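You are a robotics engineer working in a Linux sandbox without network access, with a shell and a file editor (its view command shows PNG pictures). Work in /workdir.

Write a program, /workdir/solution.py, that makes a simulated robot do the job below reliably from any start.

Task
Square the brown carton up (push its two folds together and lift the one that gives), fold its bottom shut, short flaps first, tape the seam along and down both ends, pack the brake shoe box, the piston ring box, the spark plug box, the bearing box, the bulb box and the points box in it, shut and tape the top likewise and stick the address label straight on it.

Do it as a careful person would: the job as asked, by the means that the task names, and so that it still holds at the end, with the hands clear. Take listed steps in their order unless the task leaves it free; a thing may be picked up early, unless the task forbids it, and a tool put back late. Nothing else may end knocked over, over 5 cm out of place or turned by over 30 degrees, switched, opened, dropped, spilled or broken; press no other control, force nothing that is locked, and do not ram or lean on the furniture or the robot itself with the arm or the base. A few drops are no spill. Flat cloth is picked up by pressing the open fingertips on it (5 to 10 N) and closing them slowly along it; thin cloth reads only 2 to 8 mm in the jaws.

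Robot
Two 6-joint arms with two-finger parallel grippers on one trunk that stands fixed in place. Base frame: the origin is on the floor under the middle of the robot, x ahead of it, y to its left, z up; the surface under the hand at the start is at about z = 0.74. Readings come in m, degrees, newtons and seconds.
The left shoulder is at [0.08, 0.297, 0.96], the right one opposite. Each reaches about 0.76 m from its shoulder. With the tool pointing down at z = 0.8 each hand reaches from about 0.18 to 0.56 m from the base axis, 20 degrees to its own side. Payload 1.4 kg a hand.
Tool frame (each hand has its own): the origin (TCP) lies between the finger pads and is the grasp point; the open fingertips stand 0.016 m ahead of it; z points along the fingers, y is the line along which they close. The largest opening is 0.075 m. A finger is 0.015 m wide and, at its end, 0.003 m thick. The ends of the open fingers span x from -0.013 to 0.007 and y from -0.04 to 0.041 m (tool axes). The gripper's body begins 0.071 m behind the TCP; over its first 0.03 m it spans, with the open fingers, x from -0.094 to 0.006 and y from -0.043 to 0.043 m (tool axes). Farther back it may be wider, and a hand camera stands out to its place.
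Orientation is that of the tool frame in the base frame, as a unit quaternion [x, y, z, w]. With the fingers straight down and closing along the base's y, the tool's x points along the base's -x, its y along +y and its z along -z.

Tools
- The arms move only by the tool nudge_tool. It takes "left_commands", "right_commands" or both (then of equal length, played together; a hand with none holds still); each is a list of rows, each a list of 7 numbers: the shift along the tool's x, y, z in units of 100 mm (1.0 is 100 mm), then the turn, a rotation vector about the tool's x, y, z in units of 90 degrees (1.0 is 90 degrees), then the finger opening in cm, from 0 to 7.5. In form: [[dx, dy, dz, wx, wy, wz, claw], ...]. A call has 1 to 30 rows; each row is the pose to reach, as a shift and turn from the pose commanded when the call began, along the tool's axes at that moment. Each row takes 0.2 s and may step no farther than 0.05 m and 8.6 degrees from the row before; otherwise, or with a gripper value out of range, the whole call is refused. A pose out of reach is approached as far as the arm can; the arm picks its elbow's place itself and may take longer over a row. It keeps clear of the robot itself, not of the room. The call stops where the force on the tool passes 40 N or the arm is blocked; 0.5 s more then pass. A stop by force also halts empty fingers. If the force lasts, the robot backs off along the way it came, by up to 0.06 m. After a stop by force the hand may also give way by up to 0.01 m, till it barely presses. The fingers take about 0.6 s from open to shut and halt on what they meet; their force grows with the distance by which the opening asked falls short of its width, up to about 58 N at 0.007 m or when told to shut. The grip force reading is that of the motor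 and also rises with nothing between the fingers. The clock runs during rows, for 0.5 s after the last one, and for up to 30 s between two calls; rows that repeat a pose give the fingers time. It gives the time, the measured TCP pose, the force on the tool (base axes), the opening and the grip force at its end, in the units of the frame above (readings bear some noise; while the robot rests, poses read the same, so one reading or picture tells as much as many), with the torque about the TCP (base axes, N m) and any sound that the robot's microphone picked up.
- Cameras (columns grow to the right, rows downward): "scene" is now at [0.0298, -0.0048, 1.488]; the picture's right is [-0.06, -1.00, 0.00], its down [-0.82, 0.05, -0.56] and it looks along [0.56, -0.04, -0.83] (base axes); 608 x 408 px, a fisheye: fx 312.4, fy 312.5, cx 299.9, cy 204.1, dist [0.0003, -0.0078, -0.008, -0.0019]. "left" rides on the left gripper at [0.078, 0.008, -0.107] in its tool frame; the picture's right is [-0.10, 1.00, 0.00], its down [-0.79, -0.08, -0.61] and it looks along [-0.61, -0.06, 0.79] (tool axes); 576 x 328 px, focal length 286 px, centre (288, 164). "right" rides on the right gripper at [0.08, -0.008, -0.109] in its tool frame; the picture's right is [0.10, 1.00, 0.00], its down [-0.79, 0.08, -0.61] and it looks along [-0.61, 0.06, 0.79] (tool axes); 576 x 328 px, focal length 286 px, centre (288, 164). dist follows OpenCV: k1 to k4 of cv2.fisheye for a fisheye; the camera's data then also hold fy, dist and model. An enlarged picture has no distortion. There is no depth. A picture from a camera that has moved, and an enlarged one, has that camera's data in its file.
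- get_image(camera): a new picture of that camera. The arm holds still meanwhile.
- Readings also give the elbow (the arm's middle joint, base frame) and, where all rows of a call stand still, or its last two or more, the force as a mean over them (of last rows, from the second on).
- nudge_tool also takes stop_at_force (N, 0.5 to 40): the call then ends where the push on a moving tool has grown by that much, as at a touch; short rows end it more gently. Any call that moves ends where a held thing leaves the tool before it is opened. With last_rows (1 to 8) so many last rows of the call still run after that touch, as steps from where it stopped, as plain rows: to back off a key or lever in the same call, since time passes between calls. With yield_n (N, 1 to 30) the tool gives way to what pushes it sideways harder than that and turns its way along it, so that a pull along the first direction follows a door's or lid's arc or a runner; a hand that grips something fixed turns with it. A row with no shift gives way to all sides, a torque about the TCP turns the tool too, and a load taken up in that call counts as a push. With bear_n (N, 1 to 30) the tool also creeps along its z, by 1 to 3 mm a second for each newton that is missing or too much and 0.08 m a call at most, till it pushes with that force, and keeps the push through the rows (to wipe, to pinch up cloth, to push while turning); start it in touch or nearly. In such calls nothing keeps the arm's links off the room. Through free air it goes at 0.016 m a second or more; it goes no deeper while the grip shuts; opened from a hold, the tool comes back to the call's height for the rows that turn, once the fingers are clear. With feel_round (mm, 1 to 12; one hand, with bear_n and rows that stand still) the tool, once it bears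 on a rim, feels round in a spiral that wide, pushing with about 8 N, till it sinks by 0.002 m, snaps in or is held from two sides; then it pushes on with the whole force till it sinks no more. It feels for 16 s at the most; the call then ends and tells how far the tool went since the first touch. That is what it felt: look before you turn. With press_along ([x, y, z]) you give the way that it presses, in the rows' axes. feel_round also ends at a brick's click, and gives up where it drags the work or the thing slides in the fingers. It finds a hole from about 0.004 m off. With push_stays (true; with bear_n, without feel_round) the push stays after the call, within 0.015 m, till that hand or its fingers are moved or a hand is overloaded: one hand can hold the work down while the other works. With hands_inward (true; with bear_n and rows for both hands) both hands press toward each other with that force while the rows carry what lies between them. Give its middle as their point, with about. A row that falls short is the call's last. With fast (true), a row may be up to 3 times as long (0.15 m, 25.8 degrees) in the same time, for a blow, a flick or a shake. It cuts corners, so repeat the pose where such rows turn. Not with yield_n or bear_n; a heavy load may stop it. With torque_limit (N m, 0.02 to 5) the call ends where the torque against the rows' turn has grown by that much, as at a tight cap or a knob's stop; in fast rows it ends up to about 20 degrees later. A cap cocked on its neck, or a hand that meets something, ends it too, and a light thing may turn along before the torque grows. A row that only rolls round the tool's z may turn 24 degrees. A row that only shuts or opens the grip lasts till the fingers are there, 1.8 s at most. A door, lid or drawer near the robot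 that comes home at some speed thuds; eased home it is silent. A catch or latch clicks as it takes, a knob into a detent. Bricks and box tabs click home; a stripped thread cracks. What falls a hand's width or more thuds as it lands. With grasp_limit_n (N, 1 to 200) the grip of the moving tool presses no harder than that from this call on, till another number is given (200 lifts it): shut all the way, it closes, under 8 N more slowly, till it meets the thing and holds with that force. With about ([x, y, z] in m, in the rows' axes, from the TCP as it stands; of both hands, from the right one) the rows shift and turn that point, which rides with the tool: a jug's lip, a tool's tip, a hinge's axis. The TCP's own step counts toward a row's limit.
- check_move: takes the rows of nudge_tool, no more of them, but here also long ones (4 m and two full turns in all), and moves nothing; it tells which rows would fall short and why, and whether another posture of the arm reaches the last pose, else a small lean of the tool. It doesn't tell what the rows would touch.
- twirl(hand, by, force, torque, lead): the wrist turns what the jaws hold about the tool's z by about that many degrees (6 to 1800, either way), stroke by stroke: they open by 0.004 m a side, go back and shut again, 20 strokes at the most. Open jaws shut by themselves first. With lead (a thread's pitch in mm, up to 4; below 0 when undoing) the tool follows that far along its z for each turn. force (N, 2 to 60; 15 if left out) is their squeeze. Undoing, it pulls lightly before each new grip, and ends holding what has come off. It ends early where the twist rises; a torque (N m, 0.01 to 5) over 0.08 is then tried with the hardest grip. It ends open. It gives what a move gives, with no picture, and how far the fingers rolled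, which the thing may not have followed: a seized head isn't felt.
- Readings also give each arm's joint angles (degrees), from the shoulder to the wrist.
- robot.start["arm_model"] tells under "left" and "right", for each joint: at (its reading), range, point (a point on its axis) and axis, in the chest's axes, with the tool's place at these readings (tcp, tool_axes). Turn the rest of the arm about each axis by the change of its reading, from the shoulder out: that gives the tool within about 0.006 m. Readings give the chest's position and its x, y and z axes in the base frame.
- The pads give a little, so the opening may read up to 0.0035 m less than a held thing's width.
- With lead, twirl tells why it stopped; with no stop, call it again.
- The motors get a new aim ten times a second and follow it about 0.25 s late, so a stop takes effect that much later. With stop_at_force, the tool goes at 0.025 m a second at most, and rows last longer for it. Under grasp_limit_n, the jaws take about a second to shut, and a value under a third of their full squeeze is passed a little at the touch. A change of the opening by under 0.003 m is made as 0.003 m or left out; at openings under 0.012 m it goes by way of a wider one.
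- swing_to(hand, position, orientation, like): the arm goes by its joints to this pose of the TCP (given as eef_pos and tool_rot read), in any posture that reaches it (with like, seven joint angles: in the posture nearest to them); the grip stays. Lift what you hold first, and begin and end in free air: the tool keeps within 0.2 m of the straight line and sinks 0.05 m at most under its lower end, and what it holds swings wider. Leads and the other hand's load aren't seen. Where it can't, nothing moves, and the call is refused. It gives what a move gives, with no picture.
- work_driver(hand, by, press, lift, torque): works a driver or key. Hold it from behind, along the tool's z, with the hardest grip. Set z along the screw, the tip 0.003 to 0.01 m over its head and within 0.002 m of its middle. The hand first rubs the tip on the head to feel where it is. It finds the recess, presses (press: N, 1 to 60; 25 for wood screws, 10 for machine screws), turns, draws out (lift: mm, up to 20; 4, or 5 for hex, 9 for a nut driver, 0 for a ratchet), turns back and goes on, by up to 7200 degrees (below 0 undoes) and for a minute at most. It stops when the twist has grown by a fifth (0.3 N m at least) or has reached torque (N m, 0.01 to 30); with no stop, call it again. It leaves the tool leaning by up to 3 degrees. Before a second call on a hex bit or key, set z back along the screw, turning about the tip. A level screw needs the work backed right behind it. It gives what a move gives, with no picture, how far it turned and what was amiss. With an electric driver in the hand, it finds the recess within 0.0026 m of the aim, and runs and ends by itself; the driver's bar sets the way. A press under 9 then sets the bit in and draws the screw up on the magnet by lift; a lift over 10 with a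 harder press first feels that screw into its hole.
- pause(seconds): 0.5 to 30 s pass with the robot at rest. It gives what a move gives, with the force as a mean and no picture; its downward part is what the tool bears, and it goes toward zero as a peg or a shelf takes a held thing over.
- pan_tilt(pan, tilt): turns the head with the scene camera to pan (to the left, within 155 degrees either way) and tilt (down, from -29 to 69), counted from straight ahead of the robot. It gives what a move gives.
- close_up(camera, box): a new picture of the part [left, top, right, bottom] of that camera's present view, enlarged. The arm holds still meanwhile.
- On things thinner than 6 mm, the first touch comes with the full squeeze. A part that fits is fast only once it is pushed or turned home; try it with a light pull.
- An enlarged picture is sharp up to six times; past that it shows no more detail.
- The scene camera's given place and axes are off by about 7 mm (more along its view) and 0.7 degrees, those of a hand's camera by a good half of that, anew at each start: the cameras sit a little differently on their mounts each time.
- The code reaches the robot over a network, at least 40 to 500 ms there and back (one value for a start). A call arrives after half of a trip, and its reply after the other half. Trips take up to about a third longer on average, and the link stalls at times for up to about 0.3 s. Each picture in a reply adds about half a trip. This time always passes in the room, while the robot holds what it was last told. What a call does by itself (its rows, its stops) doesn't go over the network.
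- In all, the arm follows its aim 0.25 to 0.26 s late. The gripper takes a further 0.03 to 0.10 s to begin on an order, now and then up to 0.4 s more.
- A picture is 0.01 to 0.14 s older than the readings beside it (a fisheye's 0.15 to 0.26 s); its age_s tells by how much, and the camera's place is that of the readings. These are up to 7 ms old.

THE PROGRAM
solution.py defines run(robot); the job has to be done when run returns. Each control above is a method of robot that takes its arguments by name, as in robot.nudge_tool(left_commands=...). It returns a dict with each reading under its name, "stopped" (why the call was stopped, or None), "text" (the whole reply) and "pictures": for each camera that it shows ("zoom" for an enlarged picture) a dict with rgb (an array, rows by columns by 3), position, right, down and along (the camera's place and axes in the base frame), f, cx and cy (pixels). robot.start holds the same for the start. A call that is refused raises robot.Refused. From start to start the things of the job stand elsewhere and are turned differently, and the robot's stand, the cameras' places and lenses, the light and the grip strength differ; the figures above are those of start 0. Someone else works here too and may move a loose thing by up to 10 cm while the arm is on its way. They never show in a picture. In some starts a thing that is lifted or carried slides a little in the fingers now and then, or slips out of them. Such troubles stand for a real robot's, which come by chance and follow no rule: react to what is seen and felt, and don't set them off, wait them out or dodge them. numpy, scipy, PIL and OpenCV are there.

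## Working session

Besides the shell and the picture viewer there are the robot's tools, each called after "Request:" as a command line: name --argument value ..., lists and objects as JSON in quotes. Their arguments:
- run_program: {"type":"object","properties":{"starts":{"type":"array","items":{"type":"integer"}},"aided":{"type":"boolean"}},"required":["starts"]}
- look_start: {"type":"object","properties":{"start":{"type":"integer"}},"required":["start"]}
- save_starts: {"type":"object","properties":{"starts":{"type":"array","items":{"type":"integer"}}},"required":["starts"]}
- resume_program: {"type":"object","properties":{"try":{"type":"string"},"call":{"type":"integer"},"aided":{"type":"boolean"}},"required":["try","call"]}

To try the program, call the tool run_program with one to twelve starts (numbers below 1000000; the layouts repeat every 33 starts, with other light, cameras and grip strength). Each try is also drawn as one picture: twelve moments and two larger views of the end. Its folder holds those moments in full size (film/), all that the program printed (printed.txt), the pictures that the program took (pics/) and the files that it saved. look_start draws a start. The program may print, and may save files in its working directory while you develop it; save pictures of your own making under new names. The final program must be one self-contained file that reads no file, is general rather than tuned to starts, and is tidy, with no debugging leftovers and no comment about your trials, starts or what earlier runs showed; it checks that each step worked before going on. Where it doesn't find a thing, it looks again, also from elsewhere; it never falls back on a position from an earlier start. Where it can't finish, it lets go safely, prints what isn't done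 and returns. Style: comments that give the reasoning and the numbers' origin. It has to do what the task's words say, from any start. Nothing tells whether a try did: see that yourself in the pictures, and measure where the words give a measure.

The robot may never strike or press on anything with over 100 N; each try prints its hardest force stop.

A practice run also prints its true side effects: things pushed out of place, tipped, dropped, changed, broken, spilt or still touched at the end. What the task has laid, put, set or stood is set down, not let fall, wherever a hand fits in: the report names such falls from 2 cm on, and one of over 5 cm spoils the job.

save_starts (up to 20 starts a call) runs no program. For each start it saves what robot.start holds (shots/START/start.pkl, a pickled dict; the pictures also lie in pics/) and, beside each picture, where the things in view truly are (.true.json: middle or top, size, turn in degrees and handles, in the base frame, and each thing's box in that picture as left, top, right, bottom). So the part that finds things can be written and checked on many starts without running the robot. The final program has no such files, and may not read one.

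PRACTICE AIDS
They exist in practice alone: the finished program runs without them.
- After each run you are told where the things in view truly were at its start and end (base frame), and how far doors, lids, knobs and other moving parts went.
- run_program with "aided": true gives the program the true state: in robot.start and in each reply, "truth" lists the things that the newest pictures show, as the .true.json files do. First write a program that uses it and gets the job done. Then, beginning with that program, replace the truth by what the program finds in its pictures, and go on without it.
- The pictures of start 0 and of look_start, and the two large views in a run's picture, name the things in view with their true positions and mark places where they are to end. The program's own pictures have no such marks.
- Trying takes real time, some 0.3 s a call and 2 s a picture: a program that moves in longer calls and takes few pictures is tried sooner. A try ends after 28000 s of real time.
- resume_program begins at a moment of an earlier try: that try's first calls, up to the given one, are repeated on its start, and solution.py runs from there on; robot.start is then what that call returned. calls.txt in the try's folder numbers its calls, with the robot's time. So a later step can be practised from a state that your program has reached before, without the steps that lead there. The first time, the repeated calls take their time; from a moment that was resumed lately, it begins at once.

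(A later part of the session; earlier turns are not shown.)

```bash
cd /workdir && cat src/g_boxes.py
```

```text
# ------------------------------------------------------------------------------------------ boxes

@dataclass
class Berth:
    """A box's place in the carton and how it is held for it.

    The hand fits into the carton only upright and in its near half, and its camera stops it 4 cm
    above the floor. So a box is taken by its near end with the fingers tilted forwards: with the
    hand upright again, its far end reaches down to the floor.
    """

    along: float  # where along the carton
    lean: float  # of the hand towards the nearer end wall, to keep its body off it
    floor: float  # the height of what it is put on, above the carton's floor
    tilt: float  # of the fingers when they take it
    height: float  # of the fingertips above its underside
    inset: float  # of the fingertips from its near end


# The low boxes go to the ends and the stack to the middle, which leaves the short flaps room to be
# bent in past level.
BERTHS = {
    "spark plug box": Berth(-0.077, -18, 0, 20, 0.013, 0.022),
    "points box": Berth(0.075, 18, 0, 20, 0.011, 0.018),
    "brake shoe box": Berth(-0.032, 0, 0, 10, 0.019, 0.026),
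    "bulb box": Berth(0.026, 0, 0, 10, 0.021, 0.02),
    "bearing box": Berth(0, 0, 0.038, 0, 0.009, 0.02),
    "piston ring box": Berth(0, 0, 0.06, 0, 0.007, 0.02),
}
BOX_GRIP = 20  # N: holds the heaviest box by its end, and dents none


@dataclass
class Grasp:
    """A way to take a box across its y, or with arrays for fields, many ways."""

    box: Block
    tilt: float  # of the fingers, towards the box's x
    inset: float
    height: float
    lean: float = 0.0  # the jaws may be out of level and askew; shutting, they bring the box round
    skew: float = 0.0

    @property
    def jaws(self):
        return min(WIDE, 2 * self.box.half[1] + 0.024)

    def pose(self):
        box, inset, height = self.box, np.array(self.inset)[..., None], np.array(self.height)[..., None]
        return (box.centre + (inset - box.half[0]) * box.axes[..., 0] + (height - box.half[2]) * Z,
                box.axes @ rot(Z, self.skew) @ rot(X, self.lean) @ rot(Y, -self.tilt) @ DOWN)

    def ease(self, bench, arm, things):
        return bench.ease_from_above(arm, *self.pose(), things, self.jaws)

    def pick(self, index):
        return replace(self, **{key: value[index] for key, value in vars(self).items()
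                                if isinstance(value, np.ndarray)})


def facings(box):
    """The box with its x along each way from which the jaws can span it."""
    turns = [Block(box.centre, box.axes @ rot(Z, 90 * k), box.half[[k % 2, 1 - k % 2, 2]])
             for k in range(4)]
    return [turn for turn in turns if 2 * turn.half[1] < WIDE - 0.015]


def packing_grasp(bench, name, box, things):
    """The left hand's grasp for putting a box in its berth, or None if it lies awkwardly."""
    berth, found = BERTHS[name], [(0.6, None)]
    tilts = np.arange(-5.0, min(berth.tilt + 21, 31), 5)
    for facing in facings(box):
        if facing.half[0] >= facing.half[1] and facing.axes[0, 0] > -0.3:
            grasps = Grasp(facing, tilts, berth.inset, berth.height)
            ease = grasps.ease(bench, bench.left, things)
            merit = np.minimum(ease, 1.1) - 0.01 * abs(tilts - berth.tilt) * (ease > 0.9)
            found.append((merit.max(), grasps.pick(merit.argmax())))
    return max(found, key=lambda f: f[0])[1]


def carrying_grasps(bench, box, things):
    """The plainest grasp for each arm, facing and tilt, the best first."""
    found = []
    for arm, facing in product(bench.arms, facings(box)):
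        half = facing.half
        # Tilted beyond 50 degrees for reach, the hand has to stay high, or its camera would touch.
        tilt, depth = np.c_[grid(range(-10, 51, 4), half[2:]),
                            grid(range(52, 59, 2), {half[2], 0.009, 0.0065})]
        k, inset, lean, skew = grid(range(len(tilt)), (0.009, 0.014, 0.022, min(half[0], 0.04)),
                                    (-16, -7, 0, 7, 16), (-20, -10, 0, 10, 20))
        tilt, depth = tilt[k.astype(int)], depth[k.astype(int)]
        grasps = Grasp(facing, tilt, inset, 0, lean, skew)
        rise = grasps.jaws / 2 * abs(sin(lean))
        grasps.height = np.maximum(0.005 + 0.007 * abs(sin(tilt)) + rise, 2 * half[2] - depth)
        # How far below the box's top, and beyond its near end, the worse placed finger is.
        depth = 2 * half[2] - grasps.height - rise
        overlap = inset - half[1] * abs(sin(skew) / cos(skew))
        ease = grasps.ease(bench, arm, things)
        usable = (ease > 0.3) & (depth > 0.006) & (overlap > 0.008)
        merit = (np.minimum(ease, 1.2) - 0.006 * abs(tilt) - 0.02 * abs(lean) - 0.02 * abs(skew)
                 + np.minimum(overlap / half[0], 0.7) + np.minimum(depth / 0.01, 1)
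                 - 0.2 * (half[0] < half[1]))
        for low in range(-10, 59, 12):
            if (group := np.flatnonzero(usable & (tilt >= low) & (tilt < low + 12))).size:
                best = group[merit[group].argmax()]
                found.append((merit[best], arm, grasps.pick(best)))
    return sorted(found, key=lambda f: -f[0])


def take_box(bench, arm, name, grasp):
    rig, box, goal = bench.rig, grasp.box, Goal(*grasp.pose(), grasp.jaws)
    bench.descend(arm, name, goal)
    if grasp.inset < 0.015:  # so little of it between the pads may not bear it: draw it nearer first
        rig.grip(arm, 0, BOX_GRIP)
        goal, start, along = arm.aim, arm.tip, box.axes[:, 0]
        rig.move({arm: goal.moved(-0.017 * along)}, step=0.005, hold=1)
        box = replace(box, centre=box.centre + along * ((arm.tip - start) @ along))
        rig.grip(arm, grasp.jaws)
        rig.move({arm: replace(goal, jaws=None)}, step=0.005, hold=1)
    axes = (rot(Y, -grasp.tilt) @ DOWN).T
    centre = axes @ ((box.centre - arm.tip) @ box.axes * (1, 0, 1))  # the jaws centre it
    bench.lift(arm, Load(name, Block(centre, axes, box.half), box, 2 * box.half[1]), BOX_GRIP)


def free_places(bench, box, things, spacing):
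    """A stack of places at which a box and the fingers beside it keep a spacing from all else."""
    edge, cell = bench.eyes.edge, 0.005
    xs, ys = np.arange(edge - 0.1, 0.85, cell), np.arange(-0.25, 0.8, cell)
    cells = grid(xs, ys, [TABLE + 0.004], [0]).T.reshape(len(xs), len(ys), 4)
    room = np.min([thing.gap(cells) for thing in things] + [cells[..., 0] - edge + spacing], 0)
    x, y, yaw = grid(np.arange(edge + 0.04, 0.68, 0.015), np.arange(-0.1, 0.64, 0.015),
                     range(-105, 106, 15))
    centres, axes = np.c_[x, y, x * 0 + TABLE + box.half[2]], rot(Z, yaw)
    footprint = grid(np.linspace(-1, 1, 7), np.linspace(-1, 1, 5), [0]) * (box.half + 0.014 * Y)[:, None]
    covered = (centres[..., None] + axes @ footprint)[:, :2] - vec(xs[0], ys[0])[:, None]
    free = room[tuple(np.rint(covered / cell).astype(int).swapaxes(0, 1))].min(1) > spacing
    return Block(centres[free], axes[free], box.half)


def awkwardness(bench, place, zone):
    """How bad a place, or each of a stack, is for a box that the left hand is to pack: in metres
    from the best one, which is straight ahead of the left arm with the box pointing at it."""
    askew = bearing(place.axes[..., 0]) - bearing(place.centre - bench.left.base)
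    askew = wrap(askew + 90 * (place.half[0] < place.half[1]), 90 if np.ptp(place.half[:2]) == 0 else 180)
    return (norm(place.centre[..., :2] - (0.42, 0.38)) + 0.001 * abs(askew)
            + 0.5 * intrudes(place, zone))


def intrudes(place, zone):
    points = grid(np.linspace(-1, 1, 5), (-1, 0, 1), [0]).T * place.half
    points = place.centre[..., None, :] + points @ np.swapaxes(place.axes, -1, -2)
    spheres = np.concatenate([points, 0 * points[..., :1]], -1)
    return np.any([part.gap(spheres).min(-1) < 0 for part in zone], 0)


def carry_box(bench, name, zone, spacing):
    """Carry a box out of the zone to where it can be taken for packing, or else part of the way.
    False if no arm can make it lie better than it does."""
    box = bench.items[name]
    things = bench.things(box)
    later = bench.things(box, bench.carton) + packing_place(bench).blocks()

    def cost(place):
        return awkwardness(bench, place, zone) + 0.3 * (not packing_grasp(bench, name, place, later))

    bar, plan = cost(box) - 0.04, None
    grasps = carrying_grasps(bench, box, things)
    for merit, arm, grasp in grasps[:8]:
        handicap = 0.3 * (grasps[0][0] - merit)
        places = free_places(bench, grasp.box, things, spacing)
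        rough = awkwardness(bench, places, zone) + handicap
        reached = slack(arm.inverse(*replace(grasp, box=places, lean=0, skew=0).pose())) > 8
        reached &= (norm(places.centre - box.centre) > 0.02) | (
            abs(wrap(bearing(places.axes[..., 0]) - yaw_of(grasp.box))) > 14)  # worth the while
        order = [k for k in np.argsort(rough) if reached[k] and rough[k] < bar][:900]
        places = Block(places.centre[order], places.axes[order], places.half)
        ease = replace(grasp, box=places, lean=0, skew=0).ease(bench, arm, things)
        for k in np.flatnonzero(ease > min(0.7, grasp.height / 0.02))[:40]:
            place = Block(places.centre[k], places.axes[k], places.half)
            if rough[order[k]] < bar and (full := cost(place) + handicap) < bar:
                bar, plan = full, (arm, grasp, place)
    if plan:
        arm, grasp, place = plan
        take_box(bench, arm, name, grasp)
        bench.put_down(arm, place)
        if place.half[0] < place.half[1]:
            bench.items[name] = lying(place.centre, yaw_of(place) + 90, box.half)
    return bool(plan)


def turn_box(bench, name):
    """Push one end of a far box that lies crosswise, so that its other end swings towards the arm.
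    Pushed at an end, a bar turns about the point 0.21 of its length past its middle."""
    box = bench.items[name]
    things, half = bench.things(box), box.half
    tilt, roll = grid(range(10, 71, 5), range(-90, 91, 30))
    found = [(0.5, None, None)]
    for arm in bench.arms:
        out = bearing(box.centre - arm.base)
        askew = wrap(out - yaw_of(box), 180)
        if abs(askew) < 30 or half[0] < 0.03 or norm((box.centre - arm.base)[:2]) < 0.48:
            continue
        sense, pivot = np.sign(askew), box.centre - 0.42 * half[0] * heading(out - askew)
        yaws = out - np.linspace(askew, 15 * sense, 6)
        stages = [lying(pivot + 0.42 * half[0] * heading(yaw), yaw, half) for yaw in yaws]
        tips = [stage.centre + stage.axes @ vec(half[0] - 0.01, -sense * (half[1] + gap), 0.013 - half[2])
                for stage, gap in zip(stages[:1] + stages + stages[-1:], (0.02, *[0.002] * 6, 0.015))]
        axes = tilted(out, tilt, roll)
        ease = np.minimum(bench.ease_from_above(arm, tips[0], axes, things + [box], 0),
                          bench.ease_from_above(arm, tips[-2], axes, things, 0))
        merit = np.minimum(ease, 1.2) - 0.003 * tilt - 0.001 * abs(roll)
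        if min(part.gap(stages[-1].points()).min() for part in bench.fixtures) > 0:
            found.append((merit.max(), arm, [Goal(tip, axes[merit.argmax()], 0) for tip in tips], stages))
    _, arm, path, *stages = max(found, key=lambda f: f[0])
    if arm:
        bench.descend(arm, name, path[0])
        bench.rig.move({arm: path[1:]}, step=0.006)
        bench.items[name] = stages[0][-1]
        bench.rig.move({arm: path[-1].moved(0.07 * Z)})
    return bool(arm)


def shift_box(bench, name, zone, depth=2):
    """Make one move towards a better place for a box; False if there is none. If the hands can't
    get at it, first move one of those that lie before it."""
    box = bench.see(name)
    if (any(carry_box(bench, name, zone, spacing) for spacing in (0.019, 0.01))
            or turn_box(bench, name)):
        bench.rest()
        return bool(bench.see(name))
    out = bearing(box.centre - bench.left.base)
    lane = lying(box.centre - 0.07 * heading(out), out, vec(0.15, 0.085, 0.05))
    others = sorted((other for other in bench.boxes()
                     if depth and other != name and intrudes(bench.items[other], [lane])),
                    key=lambda other: norm(bench.items[other].centre - lane.centre))
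    return any(shift_box(bench, other, zone + [lane], depth - 1) for other in others)


def packing_place(bench):
    """Where the carton stands for packing: near and a little to the left, for the left hand."""
    return Carton(vec(max(0.39, bench.eyes.edge + 0.075), max(0.08, bench.spot[1]), 0), 0, inverted=False)


def squaring_place(bench):
    """Where the flat carton is squared: the right hand needs room between it and the gun."""
    return Tube(vec(bench.spot[0] + 0.025, max(0.02, beside_gun(bench) + 0.34), 0), 0, 0)


def make_room(bench):
    """Clear the boxes from where the carton will be squared and turned, and from behind there."""
    x, y = squaring_place(bench).centre[:2]
    left = packing_place(bench).centre[1] + 0.11
    zone = [lying((0.5, left - 0.4), 0, vec(0.4, 0.4, 0.05)),
            lying((x - 0.01, max(y + 0.19, left + 0.04) - 0.4), 0, vec(0.16, 0.4, 0.05)),
            lying((x + 0.045, y + 0.15), 0, vec(0.06, 0.1, 0.05))]  # the left hand lies low here
    # Boxes are put down 5 mm clear of the zone, so that one put a little short may stay.
    wider = [replace(part, half=part.half + 0.005) for part in zone]
    moves = dict.fromkeys(BOXES, 3)  # at worst the carton will push a box aside
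    while amiss := [name for name in BOXES if moves[name] and intrudes(bench.items[name], zone)]:
        name = min(amiss, key=lambda name: norm(bench.items[name].centre - bench.left.base))
        moves[name] = moves[name] - 1 if bench.attempt(shift_box, name, wider) else 0


def pack_box(bench, name, grasp):
    rig, arm, berth, carton = bench.rig, bench.left, BERTHS[name], bench.carton
    take_box(bench, arm, name, grasp)
    held = arm.load.thing
    axes = carton.axes @ rot(X, berth.lean) @ rot(Y, 3) @ DOWN
    # The box ends 10 mm from the near wall, and the hand's body as far from the far one.
    hangs = -(held.corners() @ axes[2]).min()
    height = max(TABLE + 2 * CARD + berth.floor + hangs, 0.785 + 0.0003 * abs(berth.lean))
    inside = Goal(carton.at(-0.038, berth.along, 0) * FLAT + height * Z, axes)
    clear = carton.top + FLAP + 0.015 + hangs

    def at(z):
        return inside.moved(axes[:, 2] * (z - height) / axes[2, 2])

    bench.approach({arm: at(clear)})
    bench.check_hold(arm)
    for z in np.linspace(clear, height, 4)[1:]:
        rig.move({arm: at(z)}, step=0.012, turn=4, hold=1)
        arm.correct([X, Y] if z < height + 0.01 else np.eye(3))
    bench.let_go(arm, arm.load.width + 0.007)
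    rig.move({arm: at(clear)}, step=0.015)
    bench.rest(arm)


def pack_next(bench):
    """Pack a box that lies handy, or else make one lie so. The stack comes last."""
    slide(bench, packing_place(bench))
    lowest = min(BERTHS[name].floor for name in bench.boxes())
    names = sorted((name for name in bench.boxes() if BERTHS[name].floor == lowest),
                   key=lambda name: norm(bench.items[name].centre - bench.left.base))

    def grasp(name):
        return packing_grasp(bench, name, bench.items[name], bench.things(bench.items[name]))

    name = next(filter(grasp, names), names[0])
    bench.see(name)
    if grasp(name):
        pack_box(bench, name, grasp(name))
    else:
        carton = bench.carton.blocks()[0]  # the carton hides what lies close behind it
        zone = [Block(carton.centre + 0.08 * X, carton.axes, carton.half + (0.1, 0.03, 0))]
        if not any(shift_box(bench, name, zone) for name in names):
            raise Trouble(f"the {name} can't be got at")


def pack(bench):
    for _ in range(4 * len(BOXES)):
        if not bench.boxes():
            return
        bench.attempt(pack_next)
    raise Trouble("the boxes don't come to hand")
```

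```bash
cd /workdir && cat src/h_carton.py src/k_run.py
```

```text
# ----------------------------------------------------------------------------------------- carton

def between(start, end, t):
    """A carton part of the way to the place of another."""
    return replace(start, centre=lerp(start.centre, end.centre, t),
                   yaw=start.yaw + t * (end.yaw - start.yaw))


def both(bench, goal, stages):
    """Paths for both arms, from goal(side, *stage) for each stage; side is 1 for the left."""
    return {arm: [goal(arm.side, *stage) for stage in stages] for arm in bench.arms}


def drag_flat(bench, target):
    """Slide the flat carton under the fingertips of both hands."""
    start = bench.carton

    def goal(side, t, above, force=0):
        tube = between(start, target, t)
        return Goal(tube.at(0, 0.115 * side - 0.075, TABLE + 0.009 + above),
                    tube.axes @ rot(Y, -12) @ rot(X, -20 * side) @ DOWN, 0, -force * Z)

    bench.approach({arm: goal(arm.side, 0, 0.05) for arm in bench.arms})
    bench.rig.move(both(bench, goal, [(0, 0), (0, 0, 3.5), (0.5, 0, 3.5), (1, 0, 3.5)]), step=0.01)
    for arm in bench.arms:
        arm.correct([X, Y], gain=1)  # the hands lag under the table's friction
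    bench.rig.move(both(bench, goal, [(1, 0, 3.5)] * 3 + [(1, 0), (1, 0.06)]), step=0.015)
    bench.rest()
    bench.see_carton(between(start, target, 1), start)


def fold_hands(tube, angle, inward=0, down=0, gap=0.0, depth=None):
    """Both hands on the folds of a carton that has risen so far, pushing so.

    The left fingertips stand on the table at the left fold, until the wall above them leans out.
    The open right hand hooks the right fold: the outer pad lies against it, and the inner finger
    on the top wall. Or else the outer finger reaches only to a depth below the top.
    """
    away = np.interp(angle, (110, 135), (0, 1))
    foot = Goal(tube.at(0, LONG + gap + 0.1 * away, TABLE - 0.003 + 0.055 * away),
                tube.axes @ rot(X, -np.interp(angle, (45, 100), (42, 58))) @ DOWN, 0,
                -inward * tube.axes[:, 1])
    lean = np.interp(angle, (40, 90), (15, 25))
    axes = tube.axes @ rot(X, lean) @ DOWN
    depth = WIDE * sin(lean) if depth is None else depth
    under = depth * min(sin(lean) / cos(lean), cos(angle) / sin(angle))
    outer = tube.at(0, under - gap - LONG - FOLD * cos(angle),
                    TABLE + 2 * CARD + FOLD * sin(angle) - depth)
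    return foot, Goal(outer + WIDE / 2 * axes[:, 1], axes, WIDE, tube.axes @ vec(0, inward, -down))


def push_folds(bench, stages, **options):
    paths = zip(*(fold_hands(bench.carton, *stage) for stage in stages))
    bench.rig.move(dict(zip(bench.arms, map(list, paths))), **options)


def start_fold(bench, height, force):
    """Open the flat carton to 38 degrees; False if it does not give. It is a straight strut that
    gives only to a push on the upper layer of the right fold, 9 to 12.5 mm above the table."""
    right = bench.right

    def span():
        return norm(bench.left.tip - (right.tip - WIDE / 2 * right.axes[:, 1]))

    push_folds(bench, [(2, 0, 0, 0.018, 0.025)], step=0.005, hold=2)  # feel for the table
    depth = 0.025 - (right.tip[2] - right.aim.tip[2]) - height
    for _ in range(6):  # the hand's height changes as it moves in, so it is trimmed there
        push_folds(bench, [(2, 0, 0, 0.008, depth)], step=0.008, hold=1)
        push_folds(bench, [(2, 3, 0, -0.003, depth)], step=0.005, hold=2)
        if right.correct([Z]) < 0.0012:
            break
    if span() < 2 * LONG + FOLD - 0.02:  # the finger has slid over the fold
        return False
    push_folds(bench, [(2, force, 0, -0.002, depth)], hold=2)
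    flat = span()
    # The push keeps to the line between the folds, which rises 0.4 times as steeply as the wall.
    stages = [(angle, push, push * 0.4 * sin(angle - 2), -0.002, depth)
              for angle, push in ((12, force), (25, force - 1), (38, 10))]
    push_folds(bench, stages, step=0.006, hold=1)
    if 0.005 < flat - span() < 0.04:  # about 15 mm if it has opened, none if it has only tipped
        return True
    push_folds(bench, stages[1::-1] + [(2, 3, 0, 0, depth)], step=0.01)
    return False


def lift_fold(bench, height, force):
    """Push the two folds together and lift the right one, on until the carton leans over as far
    as its creases go. They spring back by about 45 degrees; the longer they are held, the less."""
    rig, tube = bench.rig, bench.carton
    flat = tube.rise < 8

    def pushing(*angles):
        """Never aimed above the left fold, or the light carton would tip up."""
        marks = (10, 38, 55, 90, 110, 135)
        return [(angle, np.interp(angle, marks, (9, 9, 7, 3, 1.5, 0)),
                 np.interp(angle, marks, (2, 3.5, 4.5, 6, 6.5, 7))) for angle in angles]

    outside = (2, 0, 0, 0.012, 0.002) if flat else (tube.rise, 0, 0, 0.012)
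    bench.approach({arm: goal.moved(0.05 * Z)
                    for arm, goal in zip(bench.arms, fold_hands(tube, *outside))})
    push_folds(bench, [outside], step=0.012)
    if not flat or start_fold(bench, height, force):
        bench.right.trim = np.zeros(3)
        push_folds(bench, pushing(*np.linspace(45 if flat else tube.rise, 110, 9)), step=0.008, hold=1)
        for arm in bench.arms:  # only past upright does the push from above go the right way
            arm.correct([tube.axes[:, 1]], gain=1)
        push_folds(bench, pushing(110, 110, 110, 118, 126, 135), step=0.008)
        rig.pause(5 if tube.rise < 70 else 15)
        stages = ((135, 0), (120, 0.005), (100, 0.015), (75, 0.025), (75, 0.06))
        rig.move({bench.right: [fold_hands(tube, angle, gap=gap)[1].moved(gap * Z)
                                for angle, gap in stages]}, step=0.012)
        bench.carton = replace(tube, rise=88)
    else:
        rig.move({arm: Goal(arm.tip + 0.05 * Z, arm.aim.axes) for arm in bench.arms}, step=0.012)
    bench.rest()
    bench.see_carton(bench.carton, tube)


def square(bench):
    bench.see_carton()
    for height, force in ((0.0105, 13), (0.012, 15), (0.009, 15), (0.011, 18), (0.013, 18)):
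        for _ in range(3):
            if bench.carton.rise < 8 and shifted(bench.carton, squaring_place(bench), 0.015, 6):
                drag_flat(bench, squaring_place(bench))
        if bench.carton.rise < 84:
            lift_fold(bench, height, force)
    if bench.carton.rise < 84:
        raise Trouble("the carton is not square")


def pinches(bench, arm, start, end, wall, aside):
    """How easily, and with what tool axes, a hand can push on a wall all along the way."""
    towards, tilt, roll = grid(range(-60, 61, 15), range(35, 80, 10), range(-180, 180, 20))
    ease = np.full(len(tilt), np.inf)
    for t in (0, 0.5, 1):
        carton = between(start, end, t)
        point, normal = on_wall(carton, wall, aside)
        # The hand turns by half as much as the carton.
        axes = tilted(bearing(-normal) + towards + (0.5 - t) * (end.yaw - start.yaw) / 2, tilt, roll)
        things = bench.things(bench.carton) + carton.blocks()
        alive = ease > 0
        ease[alive] = np.minimum(ease[alive], bench.ease(arm, point + 0.007 * normal, axes[alive],
                                                         things, 0))
        if t == 0:
            first = axes
    # Fingers that point at the wall hold by their tips; their backs are slippery.
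    merit = np.minimum(ease, 1.2) + 0.7 * cos(towards) * sin(tilt) - 0.0005 * abs(roll)
    return ease[merit.argmax()], first[merit.argmax()]


def on_wall(carton, wall, aside=0.0):
    """Where fingertips touch a wall, so far anticlockwise of its middle, and its outer normal."""
    normal = carton.axes @ SIDES[wall]
    height = TABLE + SHORT if isinstance(carton, Tube) else carton.top - 0.035
    point = carton.centre + normal * ((LONG if wall % 2 else SHORT) + 0.005) + height * Z
    return point + aside * np.cross(Z, normal), normal


def plan_stroke(bench, target, aside):
    """The next part of the way to a place that both hands can follow: where the carton gets to,
    and for each side the wall to push on and the tool axes to begin with."""
    start = bench.carton
    strokes = int(abs(target.yaw - start.yaw) / 40) + 1
    walls = (LEFT_SIDE, RIGHT_SIDE) if isinstance(start, Tube) else range(4)
    best, plan = 0.3, None
    for share, wall in product(np.array([1, 0.6, 0.3]) / strokes, walls):
        if on_wall(start, wall)[1][1] > 0 and best < 0.9:
            end, sides = between(start, target, share), {1: wall, -1: (wall + 2) % 4}
            found = {arm.side: pinches(bench, arm, start, end, sides[arm.side], aside[wall % 2])
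                     for arm in bench.arms}
            if (ease := min(found[1][0], found[-1][0])) > best:
                best, plan = ease, (end, {side: (sides[side], found[side][1]) for side in sides})
    if not plan:
        raise Trouble("the carton stands where the hands can't take it")
    return plan


def limp(carton):
    """Until a flap is folded in, only the friction in its creases keeps the carton square."""
    return isinstance(carton, Carton) and carton.inverted and carton.flaps[1::2].max() < 40


def slide_stroke(bench, target, twist):
    """Move the carton towards a place, pinched between the fingertips of both hands. They push
    off the walls' middles by twist, in the sense that opens the carton."""
    rig, start = bench.rig, bench.carton
    turn = wrap(target.yaw - start.yaw, 180)
    # Packed, it takes 0.25 N m to turn, more than the fingertips' friction gives. So they then
    # push 5 cm off the middles, as a couple.
    packed = 1 - len(bench.boxes()) / len(BOXES)
    couple = packed > 0.5 and abs(turn) > 5
    aside = [0.05 * np.sign(turn)] * 2 if couple else [-twist, twist]  # on long and short walls
    force = 2 if couple else 3.5 if limp(start) else 5 + 3 * packed
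    end, hands = plan_stroke(bench, replace(target, yaw=start.yaw + turn), aside)

    def goal(side, t, gap, force=0):
        wall, axes = hands[side]
        point, normal = on_wall(between(start, end, t), wall, aside[wall % 2])
        return Goal(point + gap * normal, rot(Z, t * (end.yaw - start.yaw) / 2) @ axes, 0,
                    -force * normal)

    bench.approach({arm: goal(arm.side, 0, 0.025) for arm in bench.arms})
    rig.move(both(bench, goal, [(0, 0)] + [(t, 0, force) for t in np.linspace(0, 1, 5)]),
             step=0.008, turn=2, hold=1)
    for arm in bench.arms:  # make up for the lag in the ways in which the carton gives
        normal = on_wall(end, hands[arm.side][0])[1]
        arm.correct([np.cross(Z, normal), Z] + [normal] * int(couple), gain=0.6)
    rig.move(both(bench, goal, [(1, 0, force)] * 3 + [(1, 0), (1, 0.03)]), step=0.012)
    bench.carton = end
    bench.rest()


def slide(bench, target):
    """Slide and turn the carton to a place. A pinch shears a limp one, by about a degree for each
    millimetre of twist beyond 7 mm; that serves to true it up."""
    neutral = 0.007
    for count in range(10):
        carton = bench.see_carton()
        skew = carton.skew if limp(carton) and abs(carton.skew) > 3.5 + 0.5 * count else 0
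        if not skew and not shifted(carton, target, 0.016, 5):
            return
        neutral -= 0.0006 * skew * (count > 0)
        slide_stroke(bench, target, limp(carton) * (neutral - 0.007 * np.sign(skew)))
    raise Trouble("the carton does not go to its place")


def middle(carton):
    """The point halfway between the middles of the two short walls."""
    if isinstance(carton, Tube):
        return carton.at(0, -SHORT * cos(carton.rise), TABLE + SHORT + CARD / 2)
    return carton.at(0, 0, -WALL / 2)


def tumble(bench, result):
    """Lift the carton between the fingertips of both hands, by its short walls, turn it a quarter
    turn away from the robot and set it down.

    The hands turn by only 50 degrees; held near, the carton's weight does the rest. While it is
    open at both ends, it would fold up in such a pinch. So the left hand then holds its wall square
    with two spread fingers, and turns all the way with it.
    """
    rig, start = bench.rig, bench.see_carton()
    heights = vec(middle(start)[2], middle(result)[2]) - TABLE
    open_ended = isinstance(start, Tube) and not start.taped
    near, up, squeeze = (0.015, 0.02, 6) if open_ended else (0.03, 0.002, 4.5)

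    def goal(side, t, gap, force=0, lift=0.0, spread=None):
        axes = rot(Z, lerp(start.yaw, result.yaw, t))
        height = TABLE + lift + heights @ vec(cos(90 * t), sin(90 * t))  # of its lowest edge: lift
        centre = lerp(middle(start), middle(result), t) * FLAT + height * Z
        hand, jaws = rot(Y, 50 * t - 45) @ rot(X, -48 * side) @ DOWN @ rot(Z, -20 * side), 0
        if open_ended and side > 0:  # the corners of these fingertips lead by 4 mm
            spin, splay = spread or easiest
            hand, jaws = rot(Y, 90 * t + spin) @ rot(Z, splay) @ frame(-Y, Z), 0.06
            gap += 0.004
        tip = centre + axes @ rot(Y, 90 * t) @ vec(-near, side * (LONG + gap), up)
        return Goal(tip, axes @ hand, jaws, axes @ vec(0, -side * force, force / 10))

    def least_slack(spread):
        path = [goal(1, t, 0, lift=0.02, spread=spread) for t in np.linspace(0, 1, 5)]
        return min(slack(bench.left.inverse(pose.tip, pose.axes)) for pose in path)

    easiest = max(product(range(6, 43, 6), range(22, 53, 6)), key=least_slack)
    bench.approach({arm: goal(arm.side, 0, 0.03) for arm in bench.arms})
    rig.move(both(bench, goal, [(0, 0.012)]), step=0.008)
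    rig.settle(*bench.arms, within=0.002)
    rig.move(both(bench, goal, [(0, 0.003), (0, 0.003, squeeze)]), step=0.008, hold=2)
    rig.move(both(bench, goal, [(t, 0.003, squeeze, 0.02) for t in np.linspace(0, 1, 10)]),
             step=0.008, turn=3.5, hold=1)
    for arm in bench.arms:
        arm.correct([X, Z])
    rig.move(both(bench, goal, [(1, 0.003, squeeze, -0.004)]), step=0.006, hold=2)
    rig.move(both(bench, goal, [(1, 0.003), (1, 0.045, 0, 0.01)]), step=0.012)
    bench.carton = result
    bench.rest()
    if type(bench.see_carton(result, replace(start, centre=result.centre))) is not type(result):
        raise Trouble("the carton has not turned over")


def stand_on_top(bench):
    """From lying to standing on the edges of its top flaps."""
    if isinstance(bench.see_carton(), Tube):
        square(bench)
        place = replace(bench.carton, centre=bench.spot + vec(0.02, 0.03, 0), yaw=0)
        if shifted(bench.carton, place, 0.06, 12):
            slide(bench, place)
        tumble(bench, Carton(bench.spot, SHORT_FLAPS_YAW, inverted=True))


def lay_down(bench):
    carton = bench.see_carton()
    if isinstance(carton, Carton):
        slide(bench, replace(carton, centre=bench.spot + 0.02 * X, yaw=0))
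        tumble(bench, Tube(bench.spot + 0.02 * X, 0, 90, taped=True))


def stand_upright(bench):
    if isinstance(bench.see_carton(), Tube):
        tumble(bench, packing_place(bench))


# ------------------------------------------------------------------------------------------ flaps

# Each hand has to come at its flap from outside; these yaws of the carton leave both the reach.
SHORT_FLAPS_YAW, LONG_FLAPS_YAW = 10, 66


def on_flap(carton, side, angle, radius, axes, force=0):
    """Shut fingers on the outer face of a flap, that far from its hinge, pressing on it."""
    hinge, flap = carton.flap(side, angle)
    return Goal(hinge + flap @ vec(CARD, 0, radius), axes, 0, -force * flap[:, 0])


def fold_short_flaps(bench):
    """Both at once, so that the pushes cancel. Held at 154 degrees, they spring back to level."""
    slide(bench, replace(bench.carton, centre=bench.spot, yaw=SHORT_FLAPS_YAW))
    rig, carton = bench.rig, bench.carton

    def goal(side, angle, force=0, away=0):
        # The fingers point straight at the flap: if they slid along it, the carton would fold up
        # between them. The hands come upright, and keep to the near side, to dip between the
        # long flaps.
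        lean = np.interp(angle, (15, 60, 100, 150), (72, 36, 18, 2))
        tilt = np.interp(angle, (0, 100), (10, 8) if side > 0 else (20, 14))
        axes = carton.axes @ rot(Y, -tilt) @ rot(X, -side * lean) @ DOWN
        pose = on_flap(carton, LEFT_SIDE if side > 0 else RIGHT_SIDE, angle, 0.058, axes, force)
        return pose.moved(carton.axes @ vec(-0.018, 0.06 * side * away, 0.04 * away))

    bench.approach({arm: goal(arm.side, -25) for arm in bench.arms})
    rig.move(both(bench, goal, [(-5,)] + [(a, 5) for a in np.linspace(5, 154, 10)]), step=0.012)
    rig.pause(4)
    rig.move(both(bench, goal, [(a,) for a in np.linspace(150, 45, 6)] + [(45, 0, 1)]))
    bench.carton = replace(carton, flaps=vec(0, 90, 0, 90))
    bench.rest()
    if bench.see_carton(bench.carton, carton).flaps[1::2].min() < 55:
        raise Trouble("a short flap has not stayed down")


def break_long_flaps(bench):
    """Start the stiff creases of the long flaps with open jaws: one finger bears on the wall at
    the hinge while the other levers the flap over. The two hands push against each other."""
    rig, carton = bench.rig, bench.carton

    def goal(side, angle, out, above, force=0):
        normal = carton.axes[:, 0] * side
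        across = Z * cos(angle) - normal * sin(angle)  # from the lower finger to the upper one
        pointing = -Z * sin(angle) - normal * cos(angle)
        # The hands come in askew, and the left one upside down, to stay within their joints.
        swing, roll = (34, -5) if side > 0 else (15, 1)
        across = rot(pointing, roll) @ across
        lower = carton.at(side * (SHORT + 0.003 + out), 0, above)
        return Goal(lower + 0.039 * across, frame(rot(across, swing) @ pointing, -side * across),
                    WIDE, -force * normal)

    bench.approach({arm: goal(arm.side, 38, 0.075, 0) for arm in bench.arms})
    for stage in ((38, 0.052, -0.004), (38, 0.04, -0.004, 4), (38, 0.02, -0.004, 7),
                  (38, 0, -0.004, 10), (52, 0, -0.015, 7), (62, 0, -0.015, 6)):
        rig.move(both(bench, goal, [stage]), step=0.008, turn=3)
        for arm in bench.arms:
            arm.correct([Z])
    rig.pause(2.5)
    rig.move(both(bench, goal, [(52, 0, -0.015), (40, 0.01, 0), (38, 0.075, 0.02)]), step=0.015, turn=4)
    bench.carton = replace(carton, flaps=vec(35, 90, 35, 90))


def press_long_flaps(bench):
    """Press both long flaps level for a while; they then rest about half shut."""
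    rig, carton = bench.rig, bench.carton

    def goal(side, angle, force=0, away=0):
        first, last = ((-76, 52, -117), (-75, 49, -92)) if side > 0 else ((83, 44, 124), (86, 47, 86))
        axes = rot(Z, carton.yaw - LONG_FLAPS_YAW) @ tilted(*lerp(first, last, angle / 90))
        pose = on_flap(carton, FAR_SIDE if side > 0 else NEAR_SIDE, angle, 0.05, axes, force)
        return pose.moved(away * (side * carton.axes[:, 0] + 0.4 * Z))

    bench.approach({arm: goal(arm.side, 15, 0, 0.03) for arm in bench.arms})
    rig.move(both(bench, goal, [(a, np.interp(a, (20, 50, 90), (0, 4, 7)))
                                for a in np.linspace(20, 90, 7)]), step=0.012)
    rig.pause(3.5)
    rig.move(both(bench, goal, [(80,), (60,), (40,), (40, 0, 0.07)]))
    bench.carton = replace(carton, flaps=vec(45, 90, 45, 90))


def fold_long_flaps(bench):
    slide(bench, replace(bench.carton, centre=bench.spot, yaw=LONG_FLAPS_YAW))
    if bench.carton.flaps[::2].min() < 22:
        break_long_flaps(bench)
        bench.rest()
        if bench.see_carton().flaps[::2].min() < 15:
            raise Trouble("a long flap has not given way")
    press_long_flaps(bench)
    bench.rest()
    # The open hand that is to hold them down spans flaps that are shut by 32 degrees or more.
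    if bench.see_carton().flaps[::2].min() < 35:
        raise Trouble("a long flap has sprung back")


# -------------------------------------------------------------------------------------------- job

STEPS = (
    ("looking over the table", get_ready),
    ("making room", make_room),
    ("squaring the carton", square),
    ("standing it on its top", stand_on_top),
    ("folding the short bottom flaps", fold_short_flaps),
    ("folding the long bottom flaps", fold_long_flaps),
    ("taping the bottom", tape),
    ("laying the carton down", lay_down),
    ("standing it upright", stand_upright),
    ("packing the boxes", pack),
    ("folding the short top flaps", fold_short_flaps),
    ("folding the long top flaps", fold_long_flaps),
    ("taping the top", tape),
    ("sticking on the label", stick_label),
    ("putting the tape gun back", return_gun),
)


def run(robot):
    bench = Bench(robot)
    for number, (_, step) in enumerate(STEPS):
        try:
            bench.attempt(step)
        except Trouble as trouble:
            print(f"Stopped: {trouble}. Not done:", ", ".join(what for what, _ in STEPS[number:]))
            with suppress(Trouble, robot.Refused):
                bench.back_off()
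            return
    print("Done.")
```

```bash
cd /workdir && cat src/f_bench.py
```

```text
# ------------------------------------------------------------------------------------------ bench

# High and to the sides, where the arms hide nothing on the table.
REST = {"left": vec(-15, 0, 80, 45, 90, 0), "right": vec(0, 0, 80, 45, 90, 0)}
# Whatever lies about on the table unnoticed stays below this layer.
CLUTTER = Block(vec(0.6, 0, TABLE), np.eye(3), vec(0.42, 1, 0.035))


class Bench:
    """The robot at the table, and what it knows of the things on it."""

    def __init__(self, robot):
        self.rig = Rig(robot)
        self.left, self.right = self.arms = self.rig.arms
        self.eyes = Eyes(self.rig)
        self.fixtures = [wall_at(-0.385)]  # until the wall is seen: just beyond the right shoulder
        self.items = {}  # the gun and the boxes by name, while they lie on the table
        self.carton = self.label = self.feeder = None
        self.spot = self.gun_home = None

    def loose(self, *without):
        return [thing for thing in (self.carton, self.feeder, *self.items.values())
                if thing and not any(thing is other for other in without)]

    def things(self, *without):
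        return self.fixtures + [block for thing in self.loose(*without) for block in thing.blocks()]

    def boxes(self):
        return [name for name in BOXES if name in self.items]

    def go(self, goals):
        self.rig.travel(goals, self.things() + [CLUTTER])

    def rest(self, *arms):
        self.go({arm: Goal(*arm.chain(REST[arm.name])[:2]) for arm in arms or self.arms})

    def ease(self, arm, tips, axes, things, opening):
        """How easy poses are to take: 1 with 8 degrees left in each joint and 6 mm of room."""
        q = arm.inverse(tips, axes)
        ease = slack(q) / 8
        if (ok := ease > 0).any():
            ease[ok] = np.minimum(ease[ok], self.rig.clearance(arm, q[ok], things, opening) / 0.006)
        return ease

    def ease_from_above(self, arm, tips, axes, things, opening):
        return np.minimum(*(self.ease(arm, tips + up * Z, axes, things, opening) for up in (0, 0.06)))

    def see_carton(self, *guesses):
        others = [part for thing in self.items.values() for part in thing.parts()]
        self.carton = self.eyes.seek("the carton", self.eyes.carton, guesses or [self.carton], others)
        return self.carton

    def glance(self, name):
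        """The gun or a box near where it was, or None."""
        thing = self.items.get(name)
        if name == GUN:
            return self.eyes.gun(thing.origin)
        return thing and self.eyes.box(name, thing, self.loose(thing))

    def see(self, name):
        def find():
            others = self.loose(self.items.get(name))
            return self.glance(name) or name != GUN and self.eyes.boxes([name], others).get(name)

        self.items[name] = self.eyes.seek("the " + name, find)
        return self.items[name]

    def approach(self, goals):
        """Bring the hands next to the carton, and make sure that it is still there."""
        before = self.carton
        self.go(goals)
        self.rig.settle(*goals)
        if shifted(before, self.see_carton()):
            raise Trouble("the carton has moved")
        self.carton = before  # the view without the arms in it was the better one

    def descend(self, arm, name, goal):
        """Bring a hand down to the gun or a box, having made sure that it is still there."""
        rig, before = self.rig, self.items[name]
        period = 360 if name == GUN else 90
        self.go({arm: goal.moved(0.07 * Z)})
        seen = self.glance(name)
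        if not seen or shifted(before, seen, 0.009, 10, period):  # or else the hand hides it
            self.rest(arm)
            if shifted(before, self.see(name), 0.004, 5, period):
                raise Trouble(f"the {name} has moved")
            self.go({arm: goal.moved(0.07 * Z)})
        # If the hand does not get down, a finger stands on the thing; so it tries to either side.
        for aside in (0, 0.007, -0.007, 0.013, -0.013):
            there = goal.moved(aside * goal.axes[:, 1])
            rig.move({arm: there.moved(0.04 * Z)}, step=0.015)
            rig.settle(arm)
            for _ in range(3):
                rig.move({arm: there}, step=0.008, hold=1)
                if arm.correct() < 0.002:
                    break
            if arm.tip[2] < there.tip[2] + 0.006:
                return
            arm.trim = np.zeros(3)
            rig.move({arm: there.moved(0.04 * Z)}, step=0.015)
        raise Trouble(f"the hand does not get down to the {name}")

    def lift(self, arm, load, force):
        """Shut the jaws on a thing and lift it."""
        jaws = arm.aim.jaws
        self.rig.grip(arm, 0, force)
        arm.load = load
        if not arm.holds():
            self.let_go(arm, jaws)
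            raise Trouble(f"the {load.name} is not in the hand")
        del self.items[load.name]
        self.rig.move({arm: arm.aim.moved(0.075 * Z)}, step=0.012)
        self.check_hold(arm)

    def lost(self, arm):
        """Whether the gun or box has left the hand. The search for it starts where it lay."""
        if arm.load and arm.load.source and not arm.holds():
            self.items[arm.load.name], arm.load = arm.load.source, None
            return True
        return False

    def check_hold(self, arm):
        name = arm.load.name
        if self.lost(arm):
            raise Trouble(f"the {name} has slipped out of the hand")

    def let_go(self, arm, opening):
        self.rig.grip(arm, opening)
        arm.load = None

    def put_down(self, arm, place):
        rig, load, goal = self.rig, arm.load, arm.holding(place)
        self.go({arm: goal.moved(0.07 * Z)})
        self.check_hold(arm)
        rig.move({arm: goal.moved(0.025 * Z)}, step=0.015)
        rig.settle(arm)
        rig.move({arm: goal.moved(0.002 * Z)}, step=0.006, hold=1)
        arm.load = replace(load, weight=0)  # the hand sinks until the table bears the thing
        rig.move({arm: goal.moved(-0.002 * Z)}, hold=1)
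        self.let_go(arm, min(WIDE, load.width + 0.026))
        self.items[load.name] = place
        rig.move({arm: arm.aim.moved(0.08 * Z)})

    def back_off(self):
        """Stop pushing, draw the hands away, put back what they hold, and go to rest."""
        for arm in self.arms:
            arm.trim = np.zeros(3)
        self.rig.move({arm: Goal(arm.tip, arm.axes) for arm in self.arms}, hold=2)
        for arm in self.arms:
            self.lost(arm)
        for arm, _ in product(self.arms, range(6)):
            if self.rig.clearance(arm, arm.joints, self.things()) < 0.015:
                away = 0.02 * (Z - arm.axes[:, 2])
                self.rig.move({arm: arm.aim.moved(away)}, step=0.01)
        for arm in sorted(self.arms, key=lambda arm: bool(arm.load)):
            if arm.load and arm.load.source:
                self.put_down(arm, arm.load.source)
            self.rest(arm)
            if self.rig.adrift:
                self.rig.anchor(arm)
        self.rig.adrift = False

    def attempt(self, action, *args, tries=4):
        """Do action(bench, *args); after trouble, back off and begin it anew."""
        troubled = False
        for left in reversed(range(tries)):
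            try:
                if troubled:
                    self.back_off()
                return action(self, *args)
            except (Trouble, self.rig.robot.Refused) as trouble:
                if not left:
                    raise Trouble(trouble) from trouble
                print(f"{trouble}; trying again")
                troubled = True


def survey(bench):
    """Find everything. Where to look first follows from the table's near edge and its right end."""
    eyes = bench.eyes
    eyes.seek("the carton", eyes.balance)
    eyes.seek("the instruction card", eyes.room)
    corner = vec(eyes.edge, eyes.wall, 0)
    bench.see_carton(bench.carton or Tube(corner + vec(0.15, 0.58, 0), 0, 0))
    bench.label = eyes.seek("the label", eyes.label, corner + vec(0.33, 0.1, 0), LABEL_HEIGHT, 0.5)
    bench.feeder = feeder_of(bench.label)
    bench.items = eyes.boxes(BOXES, [bench.carton])
    bench.items[GUN] = eyes.seek("the tape gun", eyes.gun, corner + vec(0.22, 0.22, Gun.HEIGHT))
    for name in BOXES.keys() - bench.items.keys():
        bench.see(name)
    bench.fixtures = [wall_at(eyes.wall), eyes.card, *eyes.clutter(bench.loose())]
    # Both arms work best at x = 0.41 straight ahead; the carton has to stay on the table as it
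    # is turned there, and clear of the gun.
    bench.spot = vec(np.clip(0.41, eyes.edge + 0.105, eyes.edge + 0.19),
                     max(0.03, beside_gun(bench) + 0.16), 0)


def beside_gun(bench):
    return max(block.corners()[:, 1].max() for block in bench.items[GUN].blocks())


def touch_table(bench, arm, axes):
    """Set the shut fingertips on a free part of the table; False if there is none in reach."""
    tips = grid(np.arange(bench.eyes.edge + 0.03, 0.66, 0.02), np.arange(-0.42, 0.43, 0.02),
                [TABLE + 0.04]).T
    # Judged 4 cm higher, things and all, so that the table itself does not count. Until now the
    # hand's place is in doubt by 1.5 cm.
    things = [Block(thing.centre + 0.04 * Z, thing.axes, thing.half + 0.008) for thing in bench.things()]
    ease = np.minimum(bench.ease(arm, tips, axes, things, 0) / 4,
                      slack(arm.inverse(tips - 0.06 * Z, axes)) / 15)
    best = np.argmax(np.minimum(ease, 1) - 0.5 * norm(tips[:, :2] - (0.42, 0.1 * arm.side)))
    if ease[best] < 0.7:
        return False
    bench.go({arm: Goal(tips[best] + 0.02 * Z, axes, 0)})
    # Aimed 18 mm below the table, the fingers touch it for certain, with about 3 N.
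    bench.rig.move({arm: Goal(tips[best] - 0.02 * Z, axes)}, step=0.012)
    bench.rig.move({arm: Goal(tips[best] - 0.058 * Z, axes)}, step=0.005, hold=2)
    return True


def calibrate(bench):
    """Bring the head camera and both arms into agreement with each other and with the table.

    Each hand shows its fingertips to the camera in several postures, and touches the table in
    some. Least squares then gives the camera's mounting error and each arm's joint offsets.
    """
    rig, eyes = bench.rig, bench.eyes
    sights, touches = [], []

    def show(arm):
        if seen := eyes.fingertip(arm):
            sights.append((arm, arm.joints, *seen))

    for arm in bench.arms:
        side = arm.side
        for towards, tilt, roll in ((-20, 10, 0), (-90, 48, -60), (-10, 36, 0)):
            if touch_table(bench, arm, tilted(towards * side, tilt, roll * side)):
                touches.append((arm, arm.joints))
                show(arm)
                rig.move({arm: arm.aim.moved(0.08 * Z)})
        for along, height, tilt, roll in ((0.1, 0.84, 50, -130), (-0.04, 0.86, 55, -40),
                                          (0.06, 0.98, 55, -100)):
            # On the line from the camera to the carton, the fingers stand out against it.
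            behind = bench.carton.at(-0.03, along * side - 0.075, TABLE)
            tip = lerp(behind, eyes.head["position"],
                       (height - TABLE) / (eyes.head["position"][2] - TABLE))
            bench.go({arm: Goal(tip, tilted(-80 * side, tilt, roll * side), 0)})
            show(arm)
        bench.rest(arm)

    def misfit(x):
        """In standard deviations: 1 mm for a measurement, and for the unknowns what the robot's
        description leads one to expect. Only the first wrist joint is off by whole degrees."""
        eyes.mount = x[:6] * vec(0.005, 0.005, 0.007, 0.45, 0.45, 0.45)
        for arm, p in zip(bench.arms, x[6:].reshape(2, 8)):
            arm.calibrate(np.r_[p[:5] * vec(0.4, 0.4, 0.4, 3, 1), 0], p[5:] * 0.002)
        errors = []
        for arm, q, view, pixel in sights:
            view.remount(eyes.mount)
            tip = arm.chain(q)[0]
            errors += list((view.project(tip) - pixel) / view.scale(tip))
        for arm, q in touches:
            tip, axes, _, _ = arm.chain(q)
            errors.append(tip[2] + (FINGERS @ axes[2]).min() - TABLE)
        return np.r_[np.array(errors) / 0.001, x]

    if min(sum(sight[0] is arm for sight in sights) for arm in bench.arms) < 3:
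        raise Trouble("the fingertips were not seen often enough")
    misfit(least_squares(misfit, np.zeros(22), loss="soft_l1", f_scale=2).x)


def get_ready(bench):
    bench.rest()
    survey(bench)
    calibrate(bench)
    survey(bench)
```

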